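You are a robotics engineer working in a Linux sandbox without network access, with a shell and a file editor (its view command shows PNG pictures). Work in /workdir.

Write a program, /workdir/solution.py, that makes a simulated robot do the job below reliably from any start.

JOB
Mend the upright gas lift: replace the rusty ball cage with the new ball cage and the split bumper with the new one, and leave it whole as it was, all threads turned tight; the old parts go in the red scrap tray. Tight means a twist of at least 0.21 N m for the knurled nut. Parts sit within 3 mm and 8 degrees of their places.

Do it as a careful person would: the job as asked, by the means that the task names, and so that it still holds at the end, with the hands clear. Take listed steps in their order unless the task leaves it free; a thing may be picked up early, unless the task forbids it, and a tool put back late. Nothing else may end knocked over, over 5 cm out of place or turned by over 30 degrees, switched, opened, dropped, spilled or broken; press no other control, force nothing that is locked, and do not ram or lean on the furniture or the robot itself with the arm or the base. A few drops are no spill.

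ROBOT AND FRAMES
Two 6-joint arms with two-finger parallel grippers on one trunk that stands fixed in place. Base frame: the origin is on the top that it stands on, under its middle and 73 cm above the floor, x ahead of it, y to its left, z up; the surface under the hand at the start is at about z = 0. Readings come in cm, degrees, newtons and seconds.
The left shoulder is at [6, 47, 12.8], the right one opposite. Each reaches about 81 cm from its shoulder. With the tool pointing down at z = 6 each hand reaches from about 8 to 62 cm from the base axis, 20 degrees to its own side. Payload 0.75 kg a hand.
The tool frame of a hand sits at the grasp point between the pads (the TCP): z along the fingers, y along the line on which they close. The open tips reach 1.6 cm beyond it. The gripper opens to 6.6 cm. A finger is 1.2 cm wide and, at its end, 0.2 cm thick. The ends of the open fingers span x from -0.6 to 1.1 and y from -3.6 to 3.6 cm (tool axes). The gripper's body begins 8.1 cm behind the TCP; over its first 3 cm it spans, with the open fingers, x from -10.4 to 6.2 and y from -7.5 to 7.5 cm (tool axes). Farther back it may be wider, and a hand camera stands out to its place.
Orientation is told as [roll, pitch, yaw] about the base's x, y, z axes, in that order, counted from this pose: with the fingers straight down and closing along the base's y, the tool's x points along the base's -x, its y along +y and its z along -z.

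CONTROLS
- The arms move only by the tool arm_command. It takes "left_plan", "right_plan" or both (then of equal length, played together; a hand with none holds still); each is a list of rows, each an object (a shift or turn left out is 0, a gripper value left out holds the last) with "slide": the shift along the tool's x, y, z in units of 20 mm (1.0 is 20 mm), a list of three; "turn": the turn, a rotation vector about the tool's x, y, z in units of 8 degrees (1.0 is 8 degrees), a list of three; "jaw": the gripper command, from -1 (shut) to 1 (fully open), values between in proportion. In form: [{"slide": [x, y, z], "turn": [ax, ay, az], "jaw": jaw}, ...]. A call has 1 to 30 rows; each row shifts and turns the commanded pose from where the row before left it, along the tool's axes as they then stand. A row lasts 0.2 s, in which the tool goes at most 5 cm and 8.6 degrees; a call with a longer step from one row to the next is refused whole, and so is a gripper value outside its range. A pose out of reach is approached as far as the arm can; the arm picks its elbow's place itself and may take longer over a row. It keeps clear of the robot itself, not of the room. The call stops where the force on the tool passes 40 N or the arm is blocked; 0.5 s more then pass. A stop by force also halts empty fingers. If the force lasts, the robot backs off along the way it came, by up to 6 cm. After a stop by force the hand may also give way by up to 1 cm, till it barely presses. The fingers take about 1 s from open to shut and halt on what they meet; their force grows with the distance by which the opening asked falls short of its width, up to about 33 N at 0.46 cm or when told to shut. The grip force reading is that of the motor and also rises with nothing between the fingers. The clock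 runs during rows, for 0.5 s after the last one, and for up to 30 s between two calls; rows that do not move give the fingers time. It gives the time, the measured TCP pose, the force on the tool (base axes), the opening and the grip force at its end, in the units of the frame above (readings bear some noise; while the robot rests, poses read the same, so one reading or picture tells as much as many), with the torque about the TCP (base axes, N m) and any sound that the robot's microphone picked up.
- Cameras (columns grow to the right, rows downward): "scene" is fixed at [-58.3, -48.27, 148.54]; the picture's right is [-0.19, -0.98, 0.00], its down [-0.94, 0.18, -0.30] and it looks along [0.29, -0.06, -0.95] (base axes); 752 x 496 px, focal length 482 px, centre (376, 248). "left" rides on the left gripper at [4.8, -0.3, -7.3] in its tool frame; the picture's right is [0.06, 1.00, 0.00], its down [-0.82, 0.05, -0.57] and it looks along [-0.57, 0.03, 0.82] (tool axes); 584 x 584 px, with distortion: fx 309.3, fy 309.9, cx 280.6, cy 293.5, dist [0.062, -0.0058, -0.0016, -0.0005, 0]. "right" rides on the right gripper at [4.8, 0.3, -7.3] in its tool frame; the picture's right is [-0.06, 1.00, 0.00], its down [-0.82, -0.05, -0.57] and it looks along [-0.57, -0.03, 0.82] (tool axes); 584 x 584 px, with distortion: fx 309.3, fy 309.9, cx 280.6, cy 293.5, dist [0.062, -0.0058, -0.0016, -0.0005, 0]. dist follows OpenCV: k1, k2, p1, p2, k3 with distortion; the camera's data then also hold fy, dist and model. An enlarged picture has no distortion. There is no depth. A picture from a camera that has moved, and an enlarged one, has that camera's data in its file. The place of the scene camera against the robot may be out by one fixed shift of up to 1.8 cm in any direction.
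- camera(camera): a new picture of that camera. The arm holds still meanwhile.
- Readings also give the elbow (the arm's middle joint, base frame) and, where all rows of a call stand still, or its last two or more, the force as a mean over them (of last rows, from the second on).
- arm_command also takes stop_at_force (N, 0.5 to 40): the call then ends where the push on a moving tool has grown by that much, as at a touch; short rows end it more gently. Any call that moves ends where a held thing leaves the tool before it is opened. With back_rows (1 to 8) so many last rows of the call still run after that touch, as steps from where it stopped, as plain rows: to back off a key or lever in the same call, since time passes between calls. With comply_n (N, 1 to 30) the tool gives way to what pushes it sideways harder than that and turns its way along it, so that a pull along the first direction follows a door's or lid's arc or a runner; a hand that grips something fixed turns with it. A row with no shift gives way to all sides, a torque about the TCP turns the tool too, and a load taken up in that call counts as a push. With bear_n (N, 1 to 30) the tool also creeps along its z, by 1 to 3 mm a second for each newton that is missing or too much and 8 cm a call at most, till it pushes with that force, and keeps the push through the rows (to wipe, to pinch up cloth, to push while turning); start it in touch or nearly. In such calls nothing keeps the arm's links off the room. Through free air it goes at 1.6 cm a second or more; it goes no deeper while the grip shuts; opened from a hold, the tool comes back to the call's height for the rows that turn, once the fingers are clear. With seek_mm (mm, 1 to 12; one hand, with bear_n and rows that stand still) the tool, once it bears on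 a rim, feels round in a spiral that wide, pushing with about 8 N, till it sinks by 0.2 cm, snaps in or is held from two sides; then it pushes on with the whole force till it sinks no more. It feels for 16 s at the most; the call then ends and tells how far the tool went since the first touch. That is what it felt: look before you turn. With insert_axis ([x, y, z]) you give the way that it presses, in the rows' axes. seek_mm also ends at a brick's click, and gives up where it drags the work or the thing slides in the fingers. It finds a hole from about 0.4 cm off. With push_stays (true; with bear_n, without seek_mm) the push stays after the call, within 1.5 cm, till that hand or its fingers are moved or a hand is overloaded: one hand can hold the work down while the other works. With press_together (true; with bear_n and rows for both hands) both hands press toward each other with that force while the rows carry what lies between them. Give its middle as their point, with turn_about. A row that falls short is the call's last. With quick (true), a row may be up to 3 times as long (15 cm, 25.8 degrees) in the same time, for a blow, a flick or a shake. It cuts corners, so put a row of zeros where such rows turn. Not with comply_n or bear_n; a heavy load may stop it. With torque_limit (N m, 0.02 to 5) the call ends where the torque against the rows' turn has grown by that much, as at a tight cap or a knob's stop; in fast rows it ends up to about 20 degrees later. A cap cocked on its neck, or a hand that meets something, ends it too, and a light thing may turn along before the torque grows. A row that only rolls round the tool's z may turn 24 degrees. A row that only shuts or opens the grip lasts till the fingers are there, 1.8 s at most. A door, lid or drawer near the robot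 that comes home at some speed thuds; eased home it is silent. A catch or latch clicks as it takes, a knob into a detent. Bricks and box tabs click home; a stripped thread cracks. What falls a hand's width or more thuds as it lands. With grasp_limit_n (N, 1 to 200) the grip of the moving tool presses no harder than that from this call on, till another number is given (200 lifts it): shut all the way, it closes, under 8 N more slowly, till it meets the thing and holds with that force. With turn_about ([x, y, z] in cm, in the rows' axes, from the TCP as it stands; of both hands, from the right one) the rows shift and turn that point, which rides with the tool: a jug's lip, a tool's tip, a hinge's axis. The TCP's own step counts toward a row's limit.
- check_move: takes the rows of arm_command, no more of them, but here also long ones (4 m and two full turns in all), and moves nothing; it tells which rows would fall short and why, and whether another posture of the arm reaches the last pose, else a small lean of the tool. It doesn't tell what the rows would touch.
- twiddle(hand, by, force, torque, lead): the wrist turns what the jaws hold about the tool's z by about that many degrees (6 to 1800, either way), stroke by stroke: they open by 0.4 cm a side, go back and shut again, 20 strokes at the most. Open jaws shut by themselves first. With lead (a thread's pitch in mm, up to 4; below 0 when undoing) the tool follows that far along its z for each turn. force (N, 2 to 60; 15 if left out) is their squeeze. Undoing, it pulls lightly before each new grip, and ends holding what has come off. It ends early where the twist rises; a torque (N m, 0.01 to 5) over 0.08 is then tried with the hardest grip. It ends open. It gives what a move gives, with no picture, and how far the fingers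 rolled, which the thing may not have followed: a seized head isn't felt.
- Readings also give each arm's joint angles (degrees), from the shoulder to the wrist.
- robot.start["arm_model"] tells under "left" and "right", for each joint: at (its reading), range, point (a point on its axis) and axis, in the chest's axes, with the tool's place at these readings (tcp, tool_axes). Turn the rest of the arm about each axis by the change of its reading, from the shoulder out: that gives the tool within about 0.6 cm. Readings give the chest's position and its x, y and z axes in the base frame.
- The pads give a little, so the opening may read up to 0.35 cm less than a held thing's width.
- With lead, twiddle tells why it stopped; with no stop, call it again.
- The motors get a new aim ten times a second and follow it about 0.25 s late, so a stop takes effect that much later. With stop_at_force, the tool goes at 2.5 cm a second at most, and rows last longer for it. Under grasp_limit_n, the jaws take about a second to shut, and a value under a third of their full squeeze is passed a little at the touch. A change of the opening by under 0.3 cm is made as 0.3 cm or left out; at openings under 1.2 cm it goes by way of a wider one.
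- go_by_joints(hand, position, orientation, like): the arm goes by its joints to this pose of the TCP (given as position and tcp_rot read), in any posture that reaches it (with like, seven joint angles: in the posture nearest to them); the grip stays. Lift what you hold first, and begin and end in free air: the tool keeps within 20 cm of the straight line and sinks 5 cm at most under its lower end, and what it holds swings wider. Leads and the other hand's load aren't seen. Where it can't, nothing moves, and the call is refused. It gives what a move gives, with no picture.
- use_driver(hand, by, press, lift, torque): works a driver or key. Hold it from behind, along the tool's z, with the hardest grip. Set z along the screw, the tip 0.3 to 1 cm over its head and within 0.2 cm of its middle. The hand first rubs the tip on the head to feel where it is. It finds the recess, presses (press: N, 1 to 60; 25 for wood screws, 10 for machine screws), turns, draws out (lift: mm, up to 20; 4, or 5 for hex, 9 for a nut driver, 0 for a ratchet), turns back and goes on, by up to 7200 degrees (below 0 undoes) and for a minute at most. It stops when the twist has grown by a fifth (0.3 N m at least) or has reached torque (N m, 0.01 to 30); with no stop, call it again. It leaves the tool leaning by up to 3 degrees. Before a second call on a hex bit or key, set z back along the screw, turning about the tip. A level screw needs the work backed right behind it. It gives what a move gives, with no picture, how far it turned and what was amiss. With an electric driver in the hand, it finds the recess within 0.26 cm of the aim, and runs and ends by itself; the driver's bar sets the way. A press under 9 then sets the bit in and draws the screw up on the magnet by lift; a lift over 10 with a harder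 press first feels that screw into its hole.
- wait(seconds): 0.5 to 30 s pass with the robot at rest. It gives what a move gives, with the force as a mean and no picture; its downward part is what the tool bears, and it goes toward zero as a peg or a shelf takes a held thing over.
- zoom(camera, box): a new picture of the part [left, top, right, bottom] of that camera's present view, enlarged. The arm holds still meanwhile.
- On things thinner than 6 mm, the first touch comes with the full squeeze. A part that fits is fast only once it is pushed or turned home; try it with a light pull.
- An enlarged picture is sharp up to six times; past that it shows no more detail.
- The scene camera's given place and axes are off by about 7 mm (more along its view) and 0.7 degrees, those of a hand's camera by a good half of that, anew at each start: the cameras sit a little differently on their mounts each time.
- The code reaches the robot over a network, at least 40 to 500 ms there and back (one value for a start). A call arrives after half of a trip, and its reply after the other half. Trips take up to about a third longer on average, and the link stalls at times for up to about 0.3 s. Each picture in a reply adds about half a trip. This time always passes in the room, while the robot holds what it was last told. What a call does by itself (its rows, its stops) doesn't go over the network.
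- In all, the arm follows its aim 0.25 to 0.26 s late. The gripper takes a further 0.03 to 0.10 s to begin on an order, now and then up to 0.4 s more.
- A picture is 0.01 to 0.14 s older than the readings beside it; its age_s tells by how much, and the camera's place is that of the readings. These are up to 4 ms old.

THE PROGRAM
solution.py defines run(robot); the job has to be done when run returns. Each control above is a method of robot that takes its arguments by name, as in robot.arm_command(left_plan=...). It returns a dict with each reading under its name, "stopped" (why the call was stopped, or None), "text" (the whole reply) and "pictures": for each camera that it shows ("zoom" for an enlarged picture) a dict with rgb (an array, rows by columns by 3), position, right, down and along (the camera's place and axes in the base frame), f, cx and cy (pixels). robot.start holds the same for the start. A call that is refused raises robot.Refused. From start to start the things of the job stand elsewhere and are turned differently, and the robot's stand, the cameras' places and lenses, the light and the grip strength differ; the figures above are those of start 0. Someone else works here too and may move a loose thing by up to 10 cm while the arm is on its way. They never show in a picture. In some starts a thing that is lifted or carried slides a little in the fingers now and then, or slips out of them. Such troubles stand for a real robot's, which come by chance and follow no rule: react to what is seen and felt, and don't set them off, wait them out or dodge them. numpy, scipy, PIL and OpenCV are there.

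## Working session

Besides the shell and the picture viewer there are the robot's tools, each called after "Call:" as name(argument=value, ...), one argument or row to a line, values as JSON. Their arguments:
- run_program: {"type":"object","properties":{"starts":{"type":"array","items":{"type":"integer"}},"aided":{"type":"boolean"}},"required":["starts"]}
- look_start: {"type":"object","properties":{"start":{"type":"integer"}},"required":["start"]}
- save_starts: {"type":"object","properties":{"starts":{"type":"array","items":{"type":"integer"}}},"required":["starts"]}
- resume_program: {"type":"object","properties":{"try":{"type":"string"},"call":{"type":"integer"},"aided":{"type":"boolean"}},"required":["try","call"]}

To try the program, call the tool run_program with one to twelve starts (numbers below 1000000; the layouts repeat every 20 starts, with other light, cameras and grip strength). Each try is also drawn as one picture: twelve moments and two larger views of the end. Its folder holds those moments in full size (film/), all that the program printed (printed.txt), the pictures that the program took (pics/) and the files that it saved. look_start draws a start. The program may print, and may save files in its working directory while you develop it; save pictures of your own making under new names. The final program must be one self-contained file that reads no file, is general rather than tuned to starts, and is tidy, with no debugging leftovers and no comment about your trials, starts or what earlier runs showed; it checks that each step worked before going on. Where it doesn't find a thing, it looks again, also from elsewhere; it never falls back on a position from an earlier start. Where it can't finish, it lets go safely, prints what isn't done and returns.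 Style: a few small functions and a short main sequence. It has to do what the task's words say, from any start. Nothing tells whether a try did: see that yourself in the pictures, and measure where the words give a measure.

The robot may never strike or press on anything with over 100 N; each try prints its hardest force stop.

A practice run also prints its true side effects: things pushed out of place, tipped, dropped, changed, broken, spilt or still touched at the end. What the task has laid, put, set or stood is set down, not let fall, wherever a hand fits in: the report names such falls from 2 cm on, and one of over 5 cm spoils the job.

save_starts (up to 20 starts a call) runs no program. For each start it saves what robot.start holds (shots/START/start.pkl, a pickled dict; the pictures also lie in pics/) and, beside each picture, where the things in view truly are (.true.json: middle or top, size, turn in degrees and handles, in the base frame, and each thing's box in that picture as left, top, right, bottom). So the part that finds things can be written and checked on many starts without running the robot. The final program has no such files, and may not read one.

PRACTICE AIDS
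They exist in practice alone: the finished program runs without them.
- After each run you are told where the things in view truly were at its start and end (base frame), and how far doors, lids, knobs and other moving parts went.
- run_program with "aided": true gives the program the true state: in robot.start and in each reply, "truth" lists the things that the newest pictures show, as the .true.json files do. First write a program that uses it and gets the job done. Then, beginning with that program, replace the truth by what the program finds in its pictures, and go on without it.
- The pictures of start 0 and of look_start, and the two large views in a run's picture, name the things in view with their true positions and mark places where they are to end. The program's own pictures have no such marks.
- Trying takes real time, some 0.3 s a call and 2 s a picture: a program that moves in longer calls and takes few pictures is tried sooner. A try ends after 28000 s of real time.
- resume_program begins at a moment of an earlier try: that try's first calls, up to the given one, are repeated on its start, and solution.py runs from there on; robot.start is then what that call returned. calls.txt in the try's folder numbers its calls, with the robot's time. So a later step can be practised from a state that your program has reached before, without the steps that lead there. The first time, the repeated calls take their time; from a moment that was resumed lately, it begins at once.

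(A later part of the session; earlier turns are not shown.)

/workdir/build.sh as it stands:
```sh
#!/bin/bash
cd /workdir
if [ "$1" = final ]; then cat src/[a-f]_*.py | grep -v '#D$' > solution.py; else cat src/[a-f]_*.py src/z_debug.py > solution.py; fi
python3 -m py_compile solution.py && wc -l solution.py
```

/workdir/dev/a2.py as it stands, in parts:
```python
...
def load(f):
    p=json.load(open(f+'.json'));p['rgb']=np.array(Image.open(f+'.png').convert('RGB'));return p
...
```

```bash
cd /workdir && cat src/e_bench.py src/f_job.py
```

```text
class Part:
    """A ring-shaped part: its shape, how high the fingertips take it, its height on the stand, and its top's tone."""

    def __init__(self, name, shape, grip, seat, tone, worn=False):
        self.name, self.shape, self.grip, self.seat, self.tone, self.worn = name, shape, grip, seat, np.array(tone), worn
        self.radius, self.height = shape[0][0], shape[0][2]
        self.opening = min(OPEN, 2 * self.radius + 1.4)
        self.squeeze = 8 if shape is BUMPER else 200
        self.hollow = self.height - 0.5 if shape is TUBE else 0
        self.berth = HANDOVER if worn else (-7, 29) if shape is TUBE else (2, 13)
        self.place = None

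    def seated(self):
        return [(radius, low + self.seat, high + self.seat, *rest) for radius, low, high, *rest in self.shape]

    def grasp(self, place, axes):
        """The tool pose in which the fingers take the part at this place."""
        return place + (self.grip + 0.45 * abs(axes[2, 0])) * UP - axes @ [PAD / 2 if self.shape is NUT else PAD, 0, TIP], axes

    def spotted(self, view, place, span, rise=0.5, least=0.55):
        """The part's place, if the picture shows it within the span of this one; else None. It may glint."""
        place, _, match = locate(view, self.shape, place, span, rise=rise)
        off = top_tone(view, self.shape, place) - self.tone
        P('   spotted?', self.name, place, match, 'tone', off + self.tone, 'dist %.0f' % np.linalg.norm(place - view.eye)) if match > .7 or span != .4 else 0  #D
        return place if match > least and -0.6 < off[0] < 0.9 and np.linalg.norm(off[1:]) < 0.22 else None


def clearance(place, axes, gap, discs):
    """The room between the hand in this pose and each of these discs (x, y, z, radius)."""
    x, y, z = ((discs[:, :3] - place) @ axes).T
    rise = TIP + 0.8 - z
    fingers = [0.13 + 0.39 * rise, 0.82 + 0.19 * rise, gap / 2 + 0.38 + 0.476 * rise]
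    back, front, side = np.where(rise > 9.7, [[10.4], [6.2], [7.5]], fingers)
    room = np.hypot(np.maximum(0, np.maximum(-back - x, x - front)), np.maximum(0, abs(y) - side)) - discs[:, 3]
    return np.where(rise > 0, room, 9)


class Bench:
    """What is known of the work place: where the stand, the tray, the loose parts and the bare board are."""

    CELL = 0.25

    def __init__(self, robot, stack, loose):
        self.fitter, self.helper = Arm(robot, "left"), Arm(robot, "right")
        self.stack, self.loose = list(stack), list(loose)
        self.stand = self.tray = self.busy = None
        self.bare = False

    def other(self, arm):
        return self.helper if arm is self.fitter else self.fitter

    def shape(self):
        return STAND + [drum for part in self.stack for drum in part.seated()]

    def lying(self, but=None):
        return [part for part in self.loose if part.place is not None and part is not but]

    def obstacles(self, but=None):
        """Discs (x, y, z, radius) that fill the stand and the loose parts."""
        things = [(part.place, part.shape) for part in self.lying(but)] + [(self.stand, self.shape())]
        return np.array([[*(place + z * UP), radius] for place, shape in things for radius, low, high, *_ in shape
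                         for z in np.arange(high, low, -1.0)])

    def cells(self, chosen):
        """The places on the board of every other chosen cell of its plan."""
        cells = np.argwhere(chosen[::2, ::2]) * 2 * self.CELL + [span[0] for span in WORKSPACE]
        return np.c_[cells, np.full(len(cells), self.stand[2])]

    def approach(self, arm, part, place, tilt=0, pose=None):
        """A tool pose in which the arm can hold the part at this place, clear of the others and of pegs and the like; or None."""
        discs, clutter = self.obstacles(but=part), self.cells(~self.bare)
        discs = discs[(discs[:, 2] > place[2] + 0.3) | (level_distance(discs, place) > discs[:, 3])]
        clutter = clutter[abs(level_distance(clutter, place) - part.radius - 3) < 2.1]
        clutter = np.c_[clutter + 2 * UP, np.full(len(clutter), 0.2)]
        costs = []
        for yaw in range(-170, 190, 10):
            at, axes = (pose or part.grasp)(place, attitude(0, tilt, yaw))
            if arm.reaches(at + 4 * UP, axes) and clearance(at, axes, part.opening, discs).min() > 1 - abs(tilt) / 60:
                costs.append((np.maximum(0, 0.7 - clearance(at, axes, part.opening, clutter)).sum() + abs(yaw) / 40, (at, axes)))
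        return min(costs, key=lambda cost: cost[0], default=(0, None))[1]

    def use(self, arm):
        """Gives this arm the room: the other one goes aside."""
        if arm is not self.busy:
            self.rest(self.other(arm))
            self.busy = arm

    def rest(self, arm):
        self.travel(arm, np.array([arm.shoulder[0] + 16, arm.shoulder[1] * 0.72, 27]), attitude())

    def travel(self, arm, place, axes):
        """Goes up, across and down; over the stand's height unless the low way is clear."""
        hang = arm.hang() * UP
        height, turn = max(arm.place[2], place[2]), np.linalg.norm(turn_between(arm.axes, axes))
        way, discs = np.linspace([*arm.place[:2], height], [*place[:2], height], 25), self.obstacles()
        if turn > 35 or any(clearance(at - hang, turned, OPEN, discs).min() < 2 for at in way for turned in (arm.axes, axes)):
            height = max(height, self.stand[2] + ROD_TIP + TIP + hang[2] + 1.3)
        if height > arm.place[2] + 0.5:
            arm.move(arm.within_reach(np.r_[arm.place[:2], height], arm.wanted))
        if abs(arm.last_joint(place, axes) - arm.side * arm.angles[5]) > 80:
            arm.roll(arm.last_joint(place, axes))
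        if height > place[2] + 0.5:
            arm.move(arm.within_reach(np.r_[place[:2], height], axes), axes)
        arm.move(arm.within_reach(place, axes), axes)

    def sight_stand(self, view):
        """Notes the stand's rough place if it shows anywhere in this picture. Returns whether it does."""
        foot = green_foot(view)
        place, _, match = (None, None, 0) if foot is None else first_sight(view, self.shape(), foot)
        if match > 0.5:
            self.stand = place
        return match > 0.5

    def find_stand(self):
        """Finds the stand roughly, and gives its work to the nearer arm."""
        for yaw in (None, 60, -60):
            for arm in (self.fitter, self.helper):
                if yaw:
                    arm.move(np.array([22, arm.side * 20, 29]), attitude(yaw=yaw))
                if self.sight_stand(arm.look()):
                    if level_distance(self.helper.shoulder, self.stand) < level_distance(self.fitter.shoulder, self.stand):
                        self.fitter, self.helper = self.helper, self.fitter
                    return
        raise Setback("the stand is nowhere to be seen")

    def calibrate(self, arm):
        """Calibrates the camera on the fingers, then the joints on the upright stand."""
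        self.use(arm)
        axes = attitude(yaw=0 if arm is self.fitter else bearing(self.stand - arm.shoulder))
        known = None if arm is self.fitter else self.stand + 12 * UP
        stand, sights, mounted = self.stand, [], False
        for back, aside, height in ((2, 0, 28), (4, 6, 24), (4, -5, 24), (1, 0, 23.5), (3, 3, 27), (0, -3, 26), (6, 0, 25)):
            arm.move(arm.within_reach(stand + axes @ [back, aside, -height], axes), axes)
            mounted = mounted or arm.calibrate_camera()
            view = arm.look()
            place, frame, match = fit(view, solid(self.shape()), stand, LEVEL, [1, 1, 0.01, 1, 1, 1], (14, 8, 5, 3, 2, 2))
            if not sights or match < 0.7:
                place, frame, match = first_sight(view, self.shape(), stand)
            P(arm.hand, 'sight', place, turn_between(LEVEL, frame), match)  #D
            if mounted and match > 0.65:
                sights.append((arm.angles, arm.axes.T @ (place + 12 * frame[:, 2] - arm.place), arm.axes.T @ frame[:, 2]))
                stand = arm.calibrate_joints(sights, known) - 12 * UP
                around = view.project(place + 7.5 * RIM)[None]
                arm.board = np.median((view.tones(around) + view.board)[view.sees(around)], axis=0)
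            if len(sights) == 4:
                self.stand = stand if known is None else self.stand
                return
        raise Setback(f"the {arm.hand} camera doesn't show the stand and the fingers well enough")

    def views(self, arm):
        """Pictures of this arm's side of the bench, from one place after another."""
        self.use(arm)
        for ahead, aside, yaw in ((-6, 17, 0), (8, 15, 0), (-15, 5, 0), (-3, 17, 80), (-3, 17, -80), (-15, 28, 0), (8, 32, 0)):
            self.travel(arm, self.stand + [ahead, arm.side * aside, 23], attitude(yaw=yaw))
            yield arm.look()

    def lost(self):
        return [part for part in self.loose if part.place is None and part not in (self.fitter.part, self.helper.part)]

    def missing(self):
        return [part.name for part in self.lost()] + ["the scrap tray"] * (self.tray is None)

    def note(self, view):
        """Notes the bare board, and whatever is missing and shows in this picture."""
        self.bare = self.bare | bare_board(view, self.stand[2], self.CELL)
        self.tray = self.tray or red_tray(view, self.stand[2] + 3)
        for part in self.lost():
            for middle in circles(view, part.radius, self.stand[2] + part.height):
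                if part.place is None and all(view.apart(middle, other.place + other.height * UP) > 1.5 for other in self.lying()):
                    place = part.spotted(view, middle - part.height * UP, span=0.4, rise=1.5, least=0.72)
                    if place is not None and -1 < place[2] - self.stand[2] < 2.5:
                        part.place = place

    def search(self):
        """Looks round till nothing is missing."""
        for arm in (self.busy, self.other(self.busy)):
            views = self.views(arm)
            while self.missing() and (view := next(views, None)):
                self.note(view)
        if self.missing():
            raise Setback(" and ".join(self.missing()) + " cannot be found")

    def free_spot(self, arm, wish, taker):
        """A roomy spot of bare board near the wish, where the arm can put its part and the taker can get it."""
        part, room = arm.part, cv2.distanceTransform(self.bare.astype(np.uint8), cv2.DIST_L2, 3) * self.CELL
        spots, room = self.cells(room >= 0), room[::2, ::2].ravel()
        free = (room > part.radius + 0.8) & (level_distance(spots, self.stand) > 11.5)
        for other in self.lying():
            free &= level_distance(spots, other.place) > part.radius + other.radius + 2.5
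        cost = level_distance(spots, wish) + 6 * np.maximum(0, 3.6 - room)
        for spot in spots[free][np.argsort(cost[free])]:
            pose = self.approach(arm, part, spot, pose=arm.holding_at)
            if pose and self.approach(taker, part, spot):
                return spot, pose[1]
        raise Setback("there is no free spot for " + part.name)

    def in_tray(self, place):
        middle, along = self.tray
        return abs((place - middle) @ along) < 6.5 and abs((place - middle) @ np.cross(UP, along)) < 4.5

    def see_stand(self, view, span=0, least=0.6, drums=None):
        """Measures the stand's place anew, within the span. Returns whether the picture shows it well enough."""
        place, _, match = locate(view, self.shape()[:drums], self.stand, span, lean=0.1)
        P('   stand', place, match)  #D
        if match > least:
            self.stand = place
        return match > least

    def check_stand(self, view):
        """Measures the stand's place, if need be without its top part. If it isn't there, looks for it from farther back."""
        if not (self.see_stand(view) or self.see_stand(view, 1.5, 0.55) or self.see_stand(view, 1.5, 0.75, drums=-1)):
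            arm = self.fitter
            arm.move(arm.within_reach(arm.place + [-4, 0, 4], arm.wanted))
            self.sight_stand(arm.look())
            raise Setback("the stand is not where it was")

    def see_nut(self, view, nut):
        """Measures the nut's height on the rod, and by it the stand's place. Returns whether the nut is there."""
        fits = [locate(view, nut.shape, self.stand + height * UP, span=0.6) for height in np.linspace(SHOULDER, THREAD_START, 3)]
        place, _, match = max(fits, key=lambda found: found[2])
        P('   nut', place - self.stand - SHOULDER * UP, match)  #D
        if match > 0.6:
            nut.seat = place[2] - self.stand[2]
            self.stand = place - nut.seat * UP
        return match > 0.6

    def on_top(self, view, part):
        """Whether the stack ends with this part."""
        if part.shape is NUT:
            return self.see_nut(view, part)
        over = stack_height(view, part.radius, self.stand) - part.seat - part.height
        P('   on top', part.name, over)  #D
        return -0.25 < over < 0.42


def shut_on(arm, part, place, axes, deeper=0):
    """Lowers the open fingers round the part at this place and shuts them."""
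    target = part.grasp(place, axes)[0] - deeper * UP
    arm.move(target + 0.35 * UP, axes, step=0.8)
    for _ in range(2):
        arm.jaws(part.opening)
        arm.settle(target, 0.1, 0.07)
        arm.jaws(0, part.squeeze)
        S(arm, 'shut ' + part.name); T(part); P('      off', arm.place - target)  #D
        if abs(arm.place[2] - target[2]) < 0.22 * min(part.height, 2):
            break
    if not arm.grips(part):
        raise Setback("the fingers missed " + part.name)
    arm.take(part, place)


def let_go(arm, rise):
    """Opens the fingers and draws them up."""
    part, arm.part = arm.part, None
    arm.jaws(part.opening)
    arm.move(arm.within_reach(arm.place + rise * UP, arm.wanted), step=1.5)


def view_stand(bench):
    """Brings the fingers over the rod, measures the stand, and returns the picture."""
    arm = bench.fitter
    bench.use(arm)
    bench.travel(arm, bench.stand + [PAD, 0, ROD_TIP + TIP + 1.5], attitude())
    view = arm.look()
    bench.check_stand(view)
    return view


def lift_off(bench, part):
    """Takes the topmost part off the rod. If the next one comes with it, both go back."""
    arm = bench.fitter
    arm.jaws(part.opening)
    if not bench.on_top(view_stand(bench), part):
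        raise Setback(part.name + " is not on top of the stack")
    shut_on(arm, part, bench.stand + part.seat * UP, attitude())
    bench.loose.append(bench.stack.pop())
    arm.lift(bench.stand[2] + ROD_TIP + 1.5, step=0.6)
    view = look_beside(bench)
    if part.radius < 2 and bench.stack and not bench.on_top(view, bench.stack[-1]):
        thread_on(bench, part.seat, below=part.seat - bench.stack[-1].seat)
        let_go(arm, ROD_TIP + 1.5 - part.seat)
        part.grip += 0.08
        raise Setback(part.name + " did not come off alone")


def pick_up(bench, arm, part, axes):
    """Picks up a loose part, looking at it twice on the way down."""
< truncated lines 288-297 >
...          raise Setback(part.name + " is not where it was")
    place, part.place = part.place, None
    shut_on(arm, part, place, axes, deeper=0.18)
    arm.lift(place[2] + 4.5, step=1)


def set_down(bench, arm, spot, axes):
    """Stands the held part on a spot. If its lie in the fingers can't be seen, the hand feels its way down."""
    part, seen = arm.part, False
    bench.travel(arm, *arm.holding_at(spot + 4.5 * UP, axes))
    with suppress(Setback):
        arm.see_held(arm.look())
        seen = True
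    for height in (0.8, 0, 0) if seen else np.linspace(4, 0, 9):
        if not arm.grips(part):
            raise Setback(part.name + " has left the fingers")
        target, axes = arm.holding_at(spot + height * UP, axes)
        if arm.place[2] > target[2] + 0.15:
            arm.move(target, axes, step=1.5 if height else 0.3, learn=seen and height > 0)
        if arm.place[2] > target[2] + 1:
            break
    S(arm, 'down ' + part.name); T(part)  #D
    if seen and arm.place[2] > target[2] + 0.55:
        raise Setback("something lies where " + part.name + " was to go")
    part.place = spot
    let_go(arm, part.height - arm.hang() + 3)


def park(bench, arm, taker):
    """Sets the held part down on the bare board, where the taker can get it."""
    ahead, aside = arm.part.berth if arm is bench.fitter else HANDOVER
    set_down(bench, arm, *bench.free_spot(arm, bench.stand + [ahead, aside * bench.fitter.side, 0], taker))


def fetch(bench, arm, part):
    """Gets a loose part well into this arm's fingers; from an awkward place it is first brought to a better one."""
    for _ in range(6):
        bench.search()
        if arm.holds_well(part):
            return
        if bench.busy.part:
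            park(bench, bench.busy, arm)
        ways = ((who, pose) for tilt in (0, -12, 12, -24, 24, -36, 36, -48, 48) for who in (arm, bench.other(arm))
                if (pose := bench.approach(who, part, part.place, tilt)))
        who, (_, axes) = next(ways, (None, (None, None)))
        if who is None:
            break
        pick_up(bench, who, part, axes)
    raise Setback(part.name + " cannot be picked up")


def take_off(bench, part):
    """Takes a part off the stand and parks it."""
    if part in bench.stack:
        (unscrew if part.shape is NUT else lift_off)(bench, part)
    if bench.fitter.part:
        park(bench, bench.fitter, bench.helper if part.worn else bench.fitter)
    bench.search()


def lay_in_tray(bench, part):
    """Lays a loose part in one end of the tray."""
    arm = bench.helper
    fetch(bench, arm, part)
    middle, along = bench.tray
    along = along * np.sign(along[1])
    spot = middle + (2 if part.shape is CAGE else -2) * along - 2.6 * UP
    bench.travel(arm, spot + [1, 0, 13], attitude())
    if not red_round(arm.look(), spot):
        bench.tray = None
        raise Setback("the scrap tray is not where it was")
    set_down(bench, arm, spot, attitude(yaw=bearing(along) - 90))


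def scrap(bench, part):
    """Sees to it that a loose part lies in the tray."""
    arm = bench.helper
    bench.search()
    if part.place is None or not bench.in_tray(part.place):
        lay_in_tray(bench, part)
    bench.use(arm)
    bench.travel(arm, part.place + [0.5, 0, 7], attitude())
    view = arm.look()
    part.place = part.spotted(view, part.place, 0.8)
    if part.place is None or not red_round(view, part.place):
        part.place = bench.tray = None
        raise Setback(part.name + " is not in the scrap tray")


def look_beside(bench):
    """Holds the part beside the rod's tip, measures both, and returns the picture."""
    arm = bench.fitter
    aside = (3.2 + arm.part.radius) * arm.side
    bench.travel(arm, *arm.holding_at(bench.stand + [0, aside, ROD_TIP + 1.5], attitude()))
    view = arm.look()
    arm.see_held(view)
    bench.check_stand(view)
    return view


def line_up(bench, below):
    """Brings the held part in line with the rod, this much more than just over its tip."""
    arm = bench.fitter
    arm.move(*arm.holding_at(bench.stand + (ROD_TIP + below + 0.7) * UP, attitude()), step=1)
    for looks in range(4):
        view = arm.look()
        arm.see_held(view)
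        bench.see_stand(view)
        target, axes = arm.holding_at(bench.stand + (ROD_TIP + below + 0.25) * UP, attitude())
        if looks and level_distance(arm.place, target) < 0.12:
            break
        arm.move(target, axes)
        arm.settle(target, 0.06, 0.15)
    S(arm, 'lined up %d' % looks); T(arm.part)  #D


def slide_down(bench, end):
    """Slides the held part down the rod to this height in short steps. Where it catches, it is lifted and centred anew."""
    arm = bench.fitter
    start = arm.held_place()[2] - bench.stand[2]
    for height in np.linspace(start, end, int(abs(start - end) / 0.7) + 2)[1:]:
        target = centred = arm.holding_at(bench.stand + height * UP, attitude())[0]
        if arm.held_place()[2] - bench.stand[2] > SHOULDER and level_distance(arm.place, target) > 0.08:
            arm.settle(np.r_[target[:2], arm.place[2]], 0.05, 0.15)
        for nudge in np.vstack([0 * UP, 0.1 * RIM[::18], 0 * UP]):
            arm.move(target, step=0.3, learn=False)
            P('     lower %.2f' % height, (target - centred)[:2], arm.place - target, arm.reply[arm.hand + '_contact_force'])  #D
            if arm.place[2] < target[2] + 0.4:
                break
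            target = centred + nudge
            over = np.r_[target[:2], arm.place[2] + 0.3]
            arm.move(over, learn=False)
            arm.settle(over, 0.05, 0.15)
        else:
            T(arm.part)  #D
            raise Setback(arm.part.name + " sticks on the rod")


def thread_on(bench, seat, below=0):
    """Slides the held part onto the rod and down to this height, checking in stages that it stays put in the fingers."""
    arm, part = bench.fitter, bench.fitter.part
    line_up(bench, below)
    for stage in (ROD_TIP - 0.7 - part.hollow, SHOULDER - 0.7 - part.hollow, seat, seat):
        if arm.held_place()[2] - bench.stand[2] > seat + 0.25:
            slide_down(bench, max(stage, seat))
            arm.see_held(arm.look())
            T(part)  #D
    if arm.held_place()[2] - bench.stand[2] > seat + 0.5:
        raise Setback(part.name + " does not go home")
    bench.loose.remove(part)
    bench.stack.append(part)


def bring_on(bench, part, seat):
    """Fetches a loose part and slides it down the rod to this height."""
    fetch(bench, bench.fitter, part)
    look_beside(bench)
    if not bench.fitter.holds_well(part):
        raise Setback(part.name + " has slid in the fingers")
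    thread_on(bench, seat)


def check_seated(bench, part):
    """Looks whether the part sits on top of the stack; if not, it counts as lost."""
    if not bench.on_top(view_stand(bench), part):
        bench.loose.append(bench.stack.pop())
        bench.fitter.last_part = part
        raise Setback(part.name + " does not sit in its place")


def put_on(bench, part):
    """Fits a loose part and sees that it sits."""
    if part not in bench.stack:
        bring_on(bench, part, part.seat + 0.05)
        let_go(bench.fitter, ROD_TIP + 1.5 - part.seat - part.grip)
    check_seated(bench, part)


def grip_nut(bench, nut, angle, firm=False):
    """Takes the nut afresh with the last joint at this angle.
    It is held near the wrist's axis for long strokes, or firmly in the middle of the pads for short ones."""
    arm = bench.fitter
    arm.jaws(nut.opening)
    arm.roll(angle)
    if not bench.see_nut(arm.look(), nut):
        raise Setback(nut.name + " is not where it was")
    target = bench.stand + (nut.seat + nut.grip + TIP) * UP - (PAD if firm else PAD / 2) * arm.axes[:, 0]
    if arm.place[2] > target[2] + 0.6 or np.hypot(*arm.axes[:2, 2]) > 0.04:
        arm.move(target + 0.3 * UP, righting(-arm.axes[:, 2]) @ arm.axes, step=0.8)
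    arm.settle(target, 0.065, 0.14)
    arm.jaws(0)
    S(arm, 'grip nut, rise %.2f firm %d' % (nut.seat - SHOULDER, firm)); T(nut); NUTX(bench, nut)  #D
    if not arm.grips(nut):
        raise Setback("the fingers missed " + nut.name)


def turn_nut(bench, nut, angle, step, **options):
    """Turns the gripped nut till the last joint is at this angle. Returns whether the turn was stopped."""
    arm = bench.fitter
    stopped = arm.roll(angle, step, **options)
    S(arm, '   turned %d' % angle); abs(angle) > 140 and NUTX(bench, nut)  #D
    if not arm.grips(nut) or level_distance(arm.place, bench.stand) > 0.8:
        raise Setback("the fingers slid off " + nut.name)
    return bool(stopped)


def draw_nut(bench, nut):
    """Draws the nut up with a light grip. Returns whether it came."""
    arm = bench.fitter
    arm.take(nut, bench.stand + nut.seat * UP)
    arm.jaws(0, force=6)
    with suppress(Setback):
        arm.move(arm.place + 1.6 * UP, step=0.4, learn=False)
    arm.jaws(0)
    if arm.grips(nut):
        with suppress(Setback):
            arm.see_held(arm.look())
        if arm.holds_well(nut):
            bench.loose.append(bench.stack.pop())
            return True
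    arm.part = None
    return False


def unscrew(bench, nut):
    """Breaks the nut loose, turns it off the rod stroke by stroke, and lifts it."""
    arm = bench.fitter
    arm.jaws(nut.opening)
    check_seated(bench, nut)
    grip_nut(bench, nut, 0, firm=True)
    turn_nut(bench, nut, 30, step=3)
    for strokes in range(12):
        bench.see_nut(arm.look(), nut)
        if (nut.seat > THREAD_START or strokes > 7) and draw_nut(bench, nut):
            return
        grip_nut(bench, nut, -STROKE)
        turn_nut(bench, nut, STROKE, step=15, torque_limit=0.2)
    raise Setback("the nut does not come off")


def run_down(bench, nut, idle):
    """Turns the nut on by long strokes till it resists, noting what the twist reads while it runs free."""
    arm = bench.fitter
    for _ in range(10):
        grip_nut(bench, nut, STROKE)
        for angle in np.linspace(STROKE, 20 - STROKE, 4)[1:]:
            if turn_nut(bench, nut, angle, step=6, torque_limit=0.14) or arm.twist > np.median(idle) + 0.13:
                return
            idle.append(arm.twist)
    raise Setback("the nut does not run down")


def tighten(bench, nut, idle):
    """Turns the nut on by short, firm strokes till it is tight. False if it runs free instead."""
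    arm = bench.fitter
    for angle in (60, 40) * 6:
        grip_nut(bench, nut, angle, firm=True)
        for _ in range(10):
            turn_nut(bench, nut, arm.side * arm.aim[5] - 2.5, step=3)
            if arm.twist > idle + TIGHT:
                return True
        if arm.twist < idle + 0.07:
            break
    return False


def screw_on(bench, nut):
    """Sets the nut on the rod, runs it down, turns it tight, and sees that it sits."""
    arm, idle = bench.fitter, [0.15] * 3
    if nut in bench.stack:
        check_seated(bench, nut)
    else:
        bring_on(bench, nut, THREAD_START)
        arm.part = None
        S(arm, 'nut set'); T(nut)  #D
        turn_nut(bench, nut, 20 - STROKE, step=10, torque_limit=0.2)
    for _ in range(6):
        run_down(bench, nut, idle)
        if tighten(bench, nut, np.median(idle)):
            T(nut); P('TIGHT idle', np.median(idle))  #D
            arm.jaws(nut.opening)
            arm.move(arm.place + 2.5 * UP, step=1)
            check_seated(bench, nut)
            if nut.seat < SHOULDER + 0.25:
                return
            unscrew(bench, nut)
            break
    raise Setback("the nut does not turn tight on its seat")


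def recover(bench):
    """After a setback: draws the busy hand up, and looks whether a part that it lost has slid down the rod."""
    arm = bench.busy
    part = arm.last_part
    if not (arm.part and arm.grips(part)):
        arm.part = None
        arm.jaws(min(OPEN, max(4, arm.gap + 1.4)))
    on_rod = level_distance(arm.place, bench.stand) < 2
    height = bench.stand[2] + ROD_TIP + TIP + 1.3 + arm.hang() if on_rod else arm.place[2] + 2
    arm.move(arm.within_reach(np.r_[arm.place[:2], height], arm.wanted), step=0.8)
    if part in bench.lost() and arm is bench.fitter and bench.on_top(view_stand(bench), part):
        bench.loose.remove(part)
        bench.stack.append(part)


def persist(bench, step, part):
    """Does a step, and tries it again after a setback."""
    for left in range(5, -1, -1):
        try:
            P('STEP', step.__name__, part.name)  #D
            return step(bench, part)
        except Setback as why:
            P('SETBACK #%d' % REC.n, why)  #D
            if not left:
                raise
            with suppress(Setback):
                recover(bench)


def stand_clear(bench):
    """Sets down whatever is still held, and draws both hands aside."""
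    if bench.busy:
        with suppress(Setback):
            recover(bench)
        with suppress(Setback):
            if bench.busy.part:
                park(bench, bench.busy, bench.busy)
        with suppress(Setback):
            bench.rest(bench.busy)


def get_ready(bench):
    """Finds the stand, calibrates both arms on it, and takes stock of the bench."""
    bench.find_stand()
    for arm in (bench.fitter, bench.helper):
        bench.calibrate(arm)
        bench.note(next(bench.views(arm)))
    bench.search()
    P([(p.name, p.place) for p in bench.loose], bench.tray); cv2.imwrite('dbg/bare.png', bench.bare.astype(np.uint8) * 255)  #D


def run(robot):
    old_bumper = Part("the split bumper", BUMPER, 0.7, 12.5, [-0.25, 0.09, 0.23], worn=True)
    new_bumper = Part("the new bumper", BUMPER, 0.7, 12.5, [-0.12, -0.03, -0.72])
    lower_washer = Part("the lower washer", WASHER, 0.28, 14.3, [-0.3, 0.11, 0.24])
    old_cage = Part("the rusty ball cage", CAGE, 0.3, 14.9, [-0.6, -0.32, 0], worn=True)
    new_cage = Part("the new ball cage", CAGE, 0.2, 14.9, [0.28, 0.1, 0.24])
    upper_washer = Part("the upper washer", WASHER, 0.28, 15.7, [-0.3, 0.11, 0.24])
    tube = Part("the outer tube", TUBE, 7.4, 6.0, [-1.3, 0.11, 0.27])
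    nut = Part("the knurled nut", NUT, 0.28, 16.8, [-1.15, -0.17, -0.76])
    bench = Bench(robot, [old_bumper, lower_washer, old_cage, upper_washer, tube, nut], [new_bumper, new_cage])
    steps = [(take_off, nut), (take_off, tube), (take_off, upper_washer), (take_off, old_cage), (scrap, old_cage),
             (take_off, lower_washer), (take_off, old_bumper), (scrap, old_bumper), (put_on, new_bumper),
             (put_on, lower_washer), (put_on, new_cage), (put_on, upper_washer), (put_on, tube), (screw_on, nut),
             (scrap, old_cage), (scrap, old_bumper)]
    try:
        get_ready(bench)
        while steps:
            persist(bench, *steps[0])
            steps.pop(0)
    except Exception as why:
        P('GAVE UP', traceback.format_exc())  #D
        print(f"Stopped, as {why}. Not done:", ", ".join(f"{step.__name__.replace('_', ' ')} {part.name}" for step, part in steps))
    stand_clear(bench)
    P('END', 't%.0f' % bench.fitter.reply['time'], len(steps))  #D
```

```bash
cd /workdir && ./build.sh final && python3 dev/lint.py; wc -l solution.py; grep -n "#D\|truth\|dbg" solution.py | head; cp solution.py final_032.py; sed -n '/^def pick_up/,/^def set_down/p' solution.py
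```

```text
1201 solution.py
long outline 28
long fit 25
undefined set()
defs 121 max width 141
1201 solution.py
def pick_up(bench, arm, part, axes):
    """Picks up a loose part, looking at it twice on the way down."""
    bench.use(arm)
    arm.jaws(part.opening)
    for height, span in ((4, 1.5), (1.2, 0.3)):
        over = arm.within_reach(part.grasp(part.place, axes)[0] + (part.height - part.grip + height) * UP, axes)
        bench.travel(arm, over, axes) if height > 2 else arm.move(over)
        view = arm.look()
        part.place = part.spotted(view, part.place, span)
        if part.place is None:
            bench.note(view)
            raise Setback(part.name + " is not where it was")
    place, part.place = part.place, None
    shut_on(arm, part, place, axes, deeper=0.18)
    arm.lift(place[2] + 4.5, step=1)


def set_down(bench, arm, spot, axes):
```

Call:
run_program(
  starts=[406,412,413,414,415,416,417,418,419,420,422,428],
)

```text
start 406: the program ran to its end; ended at 1243 s after 776 calls; force stops 0; side effects: none; picture: runs/032_start406/film.png
truly, at the start (base frame, cm): new bumper middle [26.5, -6.0, 2.9], turned -90.0 degrees; new ball cage middle [26.5, 1.0, 2.4], turned -90.0 degrees; outer tube middle [30.5, 14.0, 12.6], turned -90.0 degrees; knurled nut middle [30.5, 14.0, 18.6], turned -90.0 degrees; red scrap tray top [38.5, -5.0, 1.6], turned -90.0 degrees; piston stand middle [30.5, 14.0, 10.3], turned -90.0 degrees; repair kit board middle [33.5, 14.0, 1.4], turned -90.0 degrees; gas lift leaflet middle [61.0, 9.1, 13.3], turned -88.0 degrees; red scrap tray middle [38.5, -5.0, 2.7], turned -90.0 degrees
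truly, at the end (base frame, cm): outer tube middle [29.6, 14.2, 12.6], turned -100.0 degrees; knurled nut middle [29.6, 14.2, 18.6], turned -44.0 degrees; rusty ball cage middle [37.7, -2.7, 2.0], turned -89.0 degrees; split bumper middle [37.6, -6.8, 2.5], turned -91.0 degrees; red scrap tray top [38.4, -4.9, 1.6], turned -90.0 degrees; piston stand middle [29.6, 14.2, 10.3], turned -99.0 degrees; repair kit board middle [33.5, 14.0, 1.4], turned -90.0 degrees; red scrap tray middle [38.4, -4.9, 2.7], turned -90.0 degrees

start 412: the program ran to its end; ended at 1293 s after 774 calls; force stops 0; side effects: none; picture: runs/032_start412/film.png
truly, at the start (base frame, cm): new bumper middle [26.5, -6.0, 2.9], turned -90.0 degrees; new ball cage middle [26.5, 1.0, 2.4], turned -90.0 degrees; outer tube middle [30.5, 14.0, 12.6], turned -90.0 degrees; knurled nut middle [30.5, 14.0, 18.6], turned -90.0 degrees; red scrap tray top [38.5, -5.0, 1.6], turned -90.0 degrees; piston stand middle [30.5, 14.0, 10.3], turned -90.0 degrees; red scrap tray middle [38.5, -5.0, 2.7], turned -90.0 degrees; repair kit board middle [33.5, 14.0, 1.4], turned -90.0 degrees; gas lift leaflet middle [61.2, 12.0, 13.3], turned -91.0 degrees
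truly, at the end (base frame, cm): outer tube middle [30.4, 14.3, 12.6], turned -91.0 degrees; knurled nut middle [30.3, 14.3, 18.6], turned -82.0 degrees; rusty ball cage middle [37.3, -2.6, 2.0], turned -88.0 degrees; split bumper middle [37.6, -6.7, 2.5], turned 159.0 degrees; red scrap tray top [38.5, -5.0, 1.6], turned -90.0 degrees; piston stand middle [30.3, 14.3, 10.3], turned -91.0 degrees; repair kit board middle [33.5, 14.1, 1.4], turned -90.0 degrees; red scrap tray middle [38.5, -5.0, 2.7], turned -90.0 degrees

start 413: the program ran to its end; ended at 1297 s after 777 calls; force stops 0; side effects: none; picture: runs/032_start413/film.png
truly, at the start (base frame, cm): new bumper middle [26.5, -11.0, 2.9], turned -90.0 degrees; new ball cage middle [26.5, -4.0, 2.4], turned -90.0 degrees; outer tube middle [30.5, 9.0, 12.6], turned -90.0 degrees; knurled nut middle [30.5, 9.0, 18.6], turned -90.0 degrees; red scrap tray top [38.5, -10.0, 1.6], turned -90.0 degrees; piston stand middle [30.5, 9.0, 10.3], turned -90.0 degrees; red scrap tray middle [38.5, -10.0, 2.7], turned -90.0 degrees; repair kit board middle [33.5, 9.0, 1.4], turned -90.0 degrees; gas lift leaflet middle [62.0, 4.6, 13.3], turned -91.0 degrees
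truly, at the end (base frame, cm): outer tube middle [29.8, 9.5, 12.6], turned -97.0 degrees; knurled nut middle [29.7, 9.5, 18.6], turned -41.0 degrees; rusty ball cage middle [37.9, -7.9, 2.0], turned -87.0 degrees; split bumper middle [37.8, -11.9, 2.5], turned -81.0 degrees; red scrap tray top [38.5, -9.9, 1.6], turned -90.0 degrees; piston stand middle [29.7, 9.5, 10.3], turned -96.0 degrees; repair kit board middle [33.5, 9.1, 1.4], turned -90.0 degrees; red scrap tray middle [38.5, -9.9, 2.7], turned -90.0 degrees

start 414: the program crashed; ended at 0 s after 0 calls; force stops 0; side effects: none; picture: runs/032_start414/film.png
truly, at the start (base frame, cm): new bumper middle [26.5, -6.0, 2.9], turned -90.0 degrees; new ball cage middle [26.5, 1.0, 2.4], turned -90.0 degrees; outer tube middle [30.5, 14.0, 12.6], turned -90.0 degrees; knurled nut middle [30.5, 14.0, 18.6], turned -90.0 degrees; red scrap tray top [38.5, -5.0, 1.6], turned -90.0 degrees; piston stand middle [30.5, 14.0, 10.3], turned -90.0 degrees; red scrap tray middle [38.5, -5.0, 2.7], turned -90.0 degrees; repair kit board middle [33.5, 14.0, 1.4], turned -90.0 degrees; gas lift leaflet middle [60.9, 9.1, 13.3], turned -92.0 degrees
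truly, at the end (base frame, cm): new bumper middle [26.5, -6.0, 2.9], turned -90.0 degrees; new ball cage middle [26.5, 1.0, 2.4], turned -90.0 degrees; outer tube middle [30.5, 14.0, 12.6], turned -90.0 degrees; knurled nut middle [30.5, 14.0, 18.6], turned -90.0 degrees; red scrap tray top [38.5, -5.0, 1.6], turned -90.0 degrees; piston stand middle [30.5, 14.0, 10.3], turned -90.0 degrees; red scrap tray middle [38.5, -5.0, 2.7], turned -90.0 degrees; repair kit board middle [33.5, 14.0, 1.4], turned -90.0 degrees; gas lift leaflet middle [60.9, 9.1, 13.3], turned -92.0 degrees
Traceback (most recent call last):
  File "solution.py", line 1189, in run
    bench = Bench(robot, [old_bumper, lower_washer, old_cage, upper_washer, tube, nut], [new_bumper, new_cage])
  File "solution.py", line 603, in __init__
    self.fitter, self.helper = Arm(robot, "left"), Arm(robot, "right")
                                                   ~~~^^^^^^^^^^^^^^^^
  File "solution.py", line 354, in __init__
    self.read(robot.start)
    ~~~~~~~~~^^^^^^^^^^^^^
  File "solution.py", line 397, in read
    self.angles = self.inverse(np.array(reply[self.hand + "_position"]), attitude(*reply[self.hand + "_tcp_rot"]), rough)
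                  ~~~~~~~~~~~~^^^^^^^^^^^^^^^^^^^^^^^^^^^^^^^^^^^^^^^^^^^^^^^^^^^^^^^^^^^^^^^^^^^^^^^^^^^^^^^^^^^^^^^^^^^
  File "solution.py", line 378, in inverse
    raise Setback("a place is out of the arm's reach")
<run_path>.Setback: a place is out of the arm's reach

start 415: the program ran to its end; ended at 1102 s after 803 calls; force stops 0; side effects: none; picture: runs/032_start415/film.png
truly, at the start (base frame, cm): new bumper middle [26.5, -11.0, 2.9], turned -90.0 degrees; new ball cage middle [26.5, -4.0, 2.4], turned -90.0 degrees; outer tube middle [30.5, 9.0, 12.6], turned -90.0 degrees; knurled nut middle [30.5, 9.0, 18.6], turned -90.0 degrees; red scrap tray top [38.5, -10.0, 1.6], turned -90.0 degrees; piston stand middle [30.5, 9.0, 10.3], turned -90.0 degrees; red scrap tray middle [38.5, -10.0, 2.7], turned -90.0 degrees; repair kit board middle [33.5, 9.0, 1.4], turned -90.0 degrees; gas lift leaflet middle [60.9, 8.7, 13.3], turned -87.0 degrees
truly, at the end (base frame, cm): outer tube middle [30.2, 9.2, 12.6], turned -92.0 degrees; knurled nut middle [30.1, 9.2, 18.6], turned -39.0 degrees; rusty ball cage middle [37.9, -7.8, 2.0], turned 112.0 degrees; split bumper middle [37.8, -11.9, 2.5], turned 111.0 degrees; red scrap tray top [38.5, -10.0, 1.6], turned -90.0 degrees; piston stand middle [30.1, 9.2, 10.3], turned -93.0 degrees; repair kit board middle [33.5, 9.0, 1.4], turned -90.0 degrees; red scrap tray middle [38.5, -10.0, 2.7], turned -90.0 degrees

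start 416: the program ran to its end; ended at 1006 s after 684 calls; force stops 0; side effects: none; picture: runs/032_start416/film.png
truly, at the start (base frame, cm): new bumper middle [26.5, -6.0, 2.9], turned -90.0 degrees; new ball cage middle [26.5, 1.0, 2.4], turned -90.0 degrees; outer tube middle [30.5, 14.0, 12.6], turned -90.0 degrees; knurled nut middle [30.5, 14.0, 18.6], turned -90.0 degrees; red scrap tray top [38.5, -5.0, 1.6], turned -90.0 degrees; piston stand middle [30.5, 14.0, 10.3], turned -90.0 degrees; repair kit board middle [33.5, 14.0, 1.4], turned -90.0 degrees; red scrap tray middle [38.5, -5.0, 2.7], turned -90.0 degrees; gas lift leaflet middle [61.4, 14.2, 13.3], turned -92.0 degrees
truly, at the end (base frame, cm): outer tube middle [30.4, 14.2, 12.6], turned -85.0 degrees; knurled nut middle [30.3, 14.2, 18.6], turned -33.0 degrees; rusty ball cage middle [38.0, -2.7, 2.0], turned -89.0 degrees; split bumper middle [38.0, -6.9, 2.5], turned -85.0 degrees; red scrap tray top [38.5, -5.0, 1.6], turned -90.0 degrees; piston stand middle [30.3, 14.2, 10.3], turned -90.0 degrees; repair kit board middle [33.5, 14.0, 1.4], turned -90.0 degrees; red scrap tray middle [38.5, -5.0, 2.7], turned -90.0 degrees

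start 417: the program ran to its end; ended at 1342 s after 835 calls; force stops 0; side effects: none; picture: runs/032_start417/film.png
truly, at the start (base frame, cm): new bumper middle [26.5, -6.0, 2.9], turned -90.0 degrees; new ball cage middle [26.5, 1.0, 2.4], turned -90.0 degrees; outer tube middle [30.5, 14.0, 12.6], turned -90.0 degrees; knurled nut middle [30.5, 14.0, 18.6], turned -90.0 degrees; red scrap tray top [38.5, -5.0, 1.6], turned -90.0 degrees; red scrap tray middle [38.5, -5.0, 2.7], turned -90.0 degrees; piston stand middle [30.5, 14.0, 10.3], turned -90.0 degrees; repair kit board middle [33.5, 14.0, 1.4], turned -90.0 degrees; gas lift leaflet middle [60.2, 14.0, 13.3], turned -90.0 degrees
truly, at the end (base frame, cm): outer tube middle [30.4, 14.2, 12.6], turned -91.0 degrees; knurled nut middle [30.3, 14.2, 18.6], turned -51.0 degrees; rusty ball cage middle [37.6, -2.8, 2.0], turned 113.0 degrees; split bumper middle [37.5, -6.9, 2.5], turned -91.0 degrees; red scrap tray top [38.4, -5.1, 1.6], turned -90.0 degrees; piston stand middle [30.3, 14.2, 10.3], turned -91.0 degrees; repair kit board middle [33.5, 14.0, 1.4], turned -90.0 degrees; red scrap tray middle [38.4, -5.1, 2.7], turned -90.0 degrees

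start 418: the program ran to its end; ended at 1273 s after 700 calls; force stops 0; side effects: none; picture: runs/032_start418/film.png
truly, at the start (base frame, cm): new bumper middle [26.5, -6.0, 2.9], turned -90.0 degrees; new ball cage middle [26.5, 1.0, 2.4], turned -90.0 degrees; outer tube middle [30.5, 14.0, 12.6], turned -90.0 degrees; knurled nut middle [30.5, 14.0, 18.6], turned -90.0 degrees; red scrap tray top [38.5, -5.0, 1.6], turned -90.0 degrees; piston stand middle [30.5, 14.0, 10.3], turned -90.0 degrees; repair kit board middle [33.5, 14.0, 1.4], turned -90.0 degrees; red scrap tray middle [38.5, -5.0, 2.7], turned -90.0 degrees; gas lift leaflet middle [60.5, 14.0, 13.3], turned -90.0 degrees
truly, at the end (base frame, cm): outer tube middle [30.2, 14.2, 12.6], turned -89.0 degrees; knurled nut middle [30.2, 14.1, 18.6], turned -36.0 degrees; rusty ball cage middle [38.1, -1.9, 2.0], turned -80.0 degrees; split bumper middle [38.1, -6.4, 2.5], turned -87.0 degrees; red scrap tray top [38.4, -4.3, 1.6], turned -90.0 degrees; piston stand middle [30.2, 14.1, 10.3], turned -93.0 degrees; repair kit board middle [33.5, 14.0, 1.4], turned -90.0 degrees; red scrap tray middle [38.4, -4.3, 2.7], turned -90.0 degrees

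start 419: the program ran to its end; ended at 975 s after 656 calls; force stops 0; side effects: none; picture: runs/032_start419/film.png
truly, at the start (base frame, cm): new bumper middle [26.5, -6.0, 2.9], turned -90.0 degrees; new ball cage middle [26.5, 1.0, 2.4], turned -90.0 degrees; outer tube middle [30.5, 14.0, 12.6], turned -90.0 degrees; knurled nut middle [30.5, 14.0, 18.6], turned -90.0 degrees; red scrap tray top [38.5, -5.0, 1.6], turned -90.0 degrees; piston stand middle [30.5, 14.0, 10.3], turned -90.0 degrees; red scrap tray middle [38.5, -5.0, 2.7], turned -90.0 degrees; repair kit board middle [33.5, 14.0, 1.4], turned -90.0 degrees; gas lift leaflet middle [60.5, 14.0, 13.3], turned -90.0 degrees
truly, at the end (base frame, cm): outer tube middle [30.2, 14.3, 12.6], turned -92.0 degrees; knurled nut middle [30.2, 14.2, 18.6], turned -34.0 degrees; rusty ball cage middle [38.2, -2.9, 2.0], turned -90.0 degrees; split bumper middle [38.2, -6.9, 2.5], turned -88.0 degrees; red scrap tray top [38.5, -4.9, 1.6], turned -90.0 degrees; piston stand middle [30.2, 14.2, 10.3], turned -92.0 degrees; repair kit board middle [33.5, 14.1, 1.4], turned -90.0 degrees; red scrap tray middle [38.5, -4.9, 2.7], turned -90.0 degrees

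start 420: the program ran to its end; ended at 1360 s after 878 calls; force stops 0; side effects: none; picture: runs/032_start420/film.png
truly, at the start (base frame, cm): new bumper middle [26.5, -11.0, 2.9], turned -90.0 degrees; new ball cage middle [26.5, -4.0, 2.4], turned -90.0 degrees; outer tube middle [30.5, 9.0, 12.6], turned -90.0 degrees; knurled nut middle [30.5, 9.0, 18.6], turned -90.0 degrees; red scrap tray top [38.5, -10.0, 1.6], turned -90.0 degrees; piston stand middle [30.5, 9.0, 10.3], turned -90.0 degrees; red scrap tray middle [38.5, -10.0, 2.7], turned -90.0 degrees; repair kit board middle [33.5, 9.0, 1.4], turned -90.0 degrees; gas lift leaflet middle [61.3, 7.7, 13.3], turned -88.0 degrees
truly, at the end (base frame, cm): outer tube middle [29.2, 9.3, 12.6], turned -104.0 degrees; knurled nut middle [29.3, 9.3, 18.6], turned -44.0 degrees; rusty ball cage middle [38.1, -7.7, 2.0], turned 101.0 degrees; split bumper middle [38.1, -11.9, 2.5], turned 109.0 degrees; red scrap tray top [38.5, -9.8, 1.6], turned -90.0 degrees; piston stand middle [29.3, 9.3, 10.3], turned -103.0 degrees; red scrap tray middle [38.5, -9.8, 2.7], turned -90.0 degrees; repair kit board middle [33.5, 9.0, 1.4], turned -90.0 degrees

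start 422: the program ran to its end; ended at 1517 s after 883 calls; force stops 0; side effects: none; picture: runs/032_start422/film.png
truly, at the start (base frame, cm): new bumper middle [26.5, -6.0, 2.9], turned -90.0 degrees; new ball cage middle [26.5, 1.0, 2.4], turned -90.0 degrees; outer tube middle [30.5, 14.0, 12.6], turned -90.0 degrees; knurled nut middle [30.5, 14.0, 18.6], turned -90.0 degrees; red scrap tray top [35.8, -4.1, 1.6], turned -99.0 degrees; piston stand middle [30.5, 14.0, 10.3], turned -90.0 degrees; red scrap tray middle [35.8, -4.1, 2.7], turned -99.0 degrees; repair kit board middle [33.5, 14.0, 1.4], turned -90.0 degrees; gas lift leaflet middle [60.7, 15.9, 13.3], turned -90.0 degrees
truly, at the end (base frame, cm): outer tube middle [30.4, 14.2, 12.6], turned -90.0 degrees; knurled nut middle [30.5, 14.2, 18.6], turned -32.0 degrees; rusty ball cage middle [35.6, -2.0, 2.0], turned -97.0 degrees; split bumper middle [34.9, -5.9, 2.5], turned -96.0 degrees; red scrap tray top [35.8, -4.1, 1.6], turned -99.0 degrees; piston stand middle [30.5, 14.2, 10.3], turned -89.0 degrees; repair kit board middle [33.5, 14.0, 1.4], turned -90.0 degrees; red scrap tray middle [35.8, -4.1, 2.7], turned -99.0 degrees

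start 428: the program ran to its end; ended at 1048 s after 727 calls; force stops 0; side effects: none; picture: runs/032_start428/film.png
truly, at the start (base frame, cm): new bumper middle [26.5, -6.0, 2.9], turned -90.0 degrees; new ball cage middle [26.5, 1.0, 2.4], turned -90.0 degrees; outer tube middle [30.5, 14.0, 12.6], turned -90.0 degrees; knurled nut middle [30.5, 14.0, 18.6], turned -90.0 degrees; red scrap tray top [38.5, -5.0, 1.6], turned -90.0 degrees; piston stand middle [30.5, 14.0, 10.3], turned -90.0 degrees; red scrap tray middle [38.5, -5.0, 2.7], turned -90.0 degrees; repair kit board middle [33.5, 14.0, 1.4], turned -90.0 degrees; gas lift leaflet middle [60.4, 13.0, 13.3], turned -88.0 degrees
truly, at the end (base frame, cm): outer tube middle [30.0, 14.2, 12.6], turned -95.0 degrees; knurled nut middle [30.0, 14.1, 18.6], turned -36.0 degrees; rusty ball cage middle [38.0, -2.4, 2.0], turned 101.0 degrees; split bumper middle [37.9, -6.8, 2.5], turned -91.0 degrees; red scrap tray top [38.5, -4.6, 1.6], turned -90.0 degrees; piston stand middle [30.0, 14.1, 10.3], turned -94.0 degrees; repair kit board middle [33.5, 14.1, 1.4], turned -90.0 degrees; red scrap tray middle [38.5, -4.6, 2.7], turned -90.0 degrees
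```

Call:
save_starts(
  starts=[414],
)

```text
shots/414: start.pkl, pics/000_scene.true.json, pics/000_right.true.json, pics/000_left.true.json
```

```bash
cd /workdir && cat runs/032_start*/printed.txt | head -20; python3 -c "
import pickle,numpy as np
np.set_printoptions(precision=3,suppress=True)
s=pickle.load(open('shots/414/start.pkl','rb'))
for k,v in s.items():
    if k not in('pictures','text'): print(k,v)
"
```

```text
Traceback (most recent call last):
  File "solution.py", line 1189, in run
    bench = Bench(robot, [old_bumper, lower_washer, old_cage, upper_washer, tube, nut], [new_bumper, new_cage])
  File "solution.py", line 603, in __init__
    self.fitter, self.helper = Arm(robot, "left"), Arm(robot, "right")
                                                   ~~~^^^^^^^^^^^^^^^^
  File "solution.py", line 354, in __init__
    self.read(robot.start)
    ~~~~~~~~~^^^^^^^^^^^^^
  File "solution.py", line 397, in read
    self.angles = self.inverse(np.array(reply[self.hand + "_position"]), attitude(*reply[self.hand + "_tcp_rot"]), rough)
                  ~~~~~~~~~~~~^^^^^^^^^^^^^^^^^^^^^^^^^^^^^^^^^^^^^^^^^^^^^^^^^^^^^^^^^^^^^^^^^^^^^^^^^^^^^^^^^^^^^^^^^^^
  File "solution.py", line 378, in inverse
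    raise Setback("a place is out of the arm's reach")
<run_path>.Setback: a place is out of the arm's reach
stopped None
time 0.0
left_position [30.27, 18.45, 26.85]
left_tcp_rot [0.9, 0.8, -0.3]
left_contact_force [0.0, -1.1, 0.7]
left_moment [-0.05, 0.01, 0.0]
left_finger_gap 6.6
left_grip_force 0.1
left_joint angles [49.6, 4.4, 0.0, 76.8, 0.0, 100.0, 49.3]
left_elbow [11.42, 40.69, 42.3]
right_position [28.58, -2.6, 26.65]
right_tcp_rot [-1.1, 0.6, 0.5]
right_contact_force [-0.4, 0.0, 0.1]
right_moment [0.08, 0.02, 0.01]
right_finger_gap 6.6
right_grip_force 0.1
right_joint angles [63.0, 44.1, 0.0, 12.8, 0.1, 124.4, 62.5]
right_elbow [17.39, -24.6, 30.2]
chest position [0.0, -0.02, 12.8]
chest axes [[1.0, -0.0004, 0.0], [0.0004, 1.0, 0.0], [0.0, 0.0, 1.0]]
arm_model {'left': {'at': [49.61, 4.41, 0.01, 76.82, 0.03, 100.0, 49.29], 'range': [[-175.0, 175.0], [-104.0, 70.0], [0.0, 0.0], [2.0, 178.0], [-175.0, 175.0], [-105.0, 126.0], [-175.0, 175.0]], 'point': [[6.0, 47.0, -4.8], [6.0, 47.0, 0.0], [6.0, 47.0, 0.0], [11.34, 40.72, 29.46], [24.15, 25.66, 32.5], [30.55, 18.13, 34.03], [30.4, 18.3, 23.56]], 'axis': [[0.0, 0.0, -1.0], [0.7617, 0.6479, 0.0], [0.0, 0.0, 0.0], [0.7617, 0.6479, 0.0], [-0.6404, 0.7528, -0.1524], [0.7617, 0.6479, -0.0005], [0.0143, -0.0161, 0.9998]], 'slides': [False, False, False, False, False, False, False], 'tcp': [30.28, 18.46, 14.06], 'tool_axes': [[-0.9999, 0.0048, 0.0136], [0.005, 0.9999, 0.016], [-0.0135, 0.0161, -0.9998]]}, 'right': {'at': [63.03, 44.06, 0.0, 12.79, 0.06, 124.43, 62.48], 'range': [[-175.0, 175.0], [-104.0, 70.0], [0.0, 0.0], [2.0, 178.0], [-175.0, 175.0], [-105.0, 126.0], [-175.0, 175.0]], 'point': [[6.0, -47.0, -4.8], [6.0, -47.0, 0.0], [6.0, -47.0, 0.0], [17.4, -24.59, 17.42], [25.0, -9.67, 28.36], [28.79, -2.21, 33.82],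 [28.68, -2.41, 23.35]], 'axis': [[0.0, 0.0, 1.0], [-0.8913, 0.4535, 0.0], [0.0, 0.0, 0.0], [-0.8913, 0.4535, 0.0], [0.3797, 0.7462, 0.5468], [-0.8915, 0.453, 0.0009], [-0.0109, -0.0195, -0.9998]], 'slides': [False, False, False, False, False, False, False], 'tcp': [28.58, -2.59, 13.85], 'tool_axes': [[-0.9999, -0.0093, 0.0103], [-0.0095, 0.9998, -0.0193], [-0.0101, -0.0194, -0.9998]]}}
```

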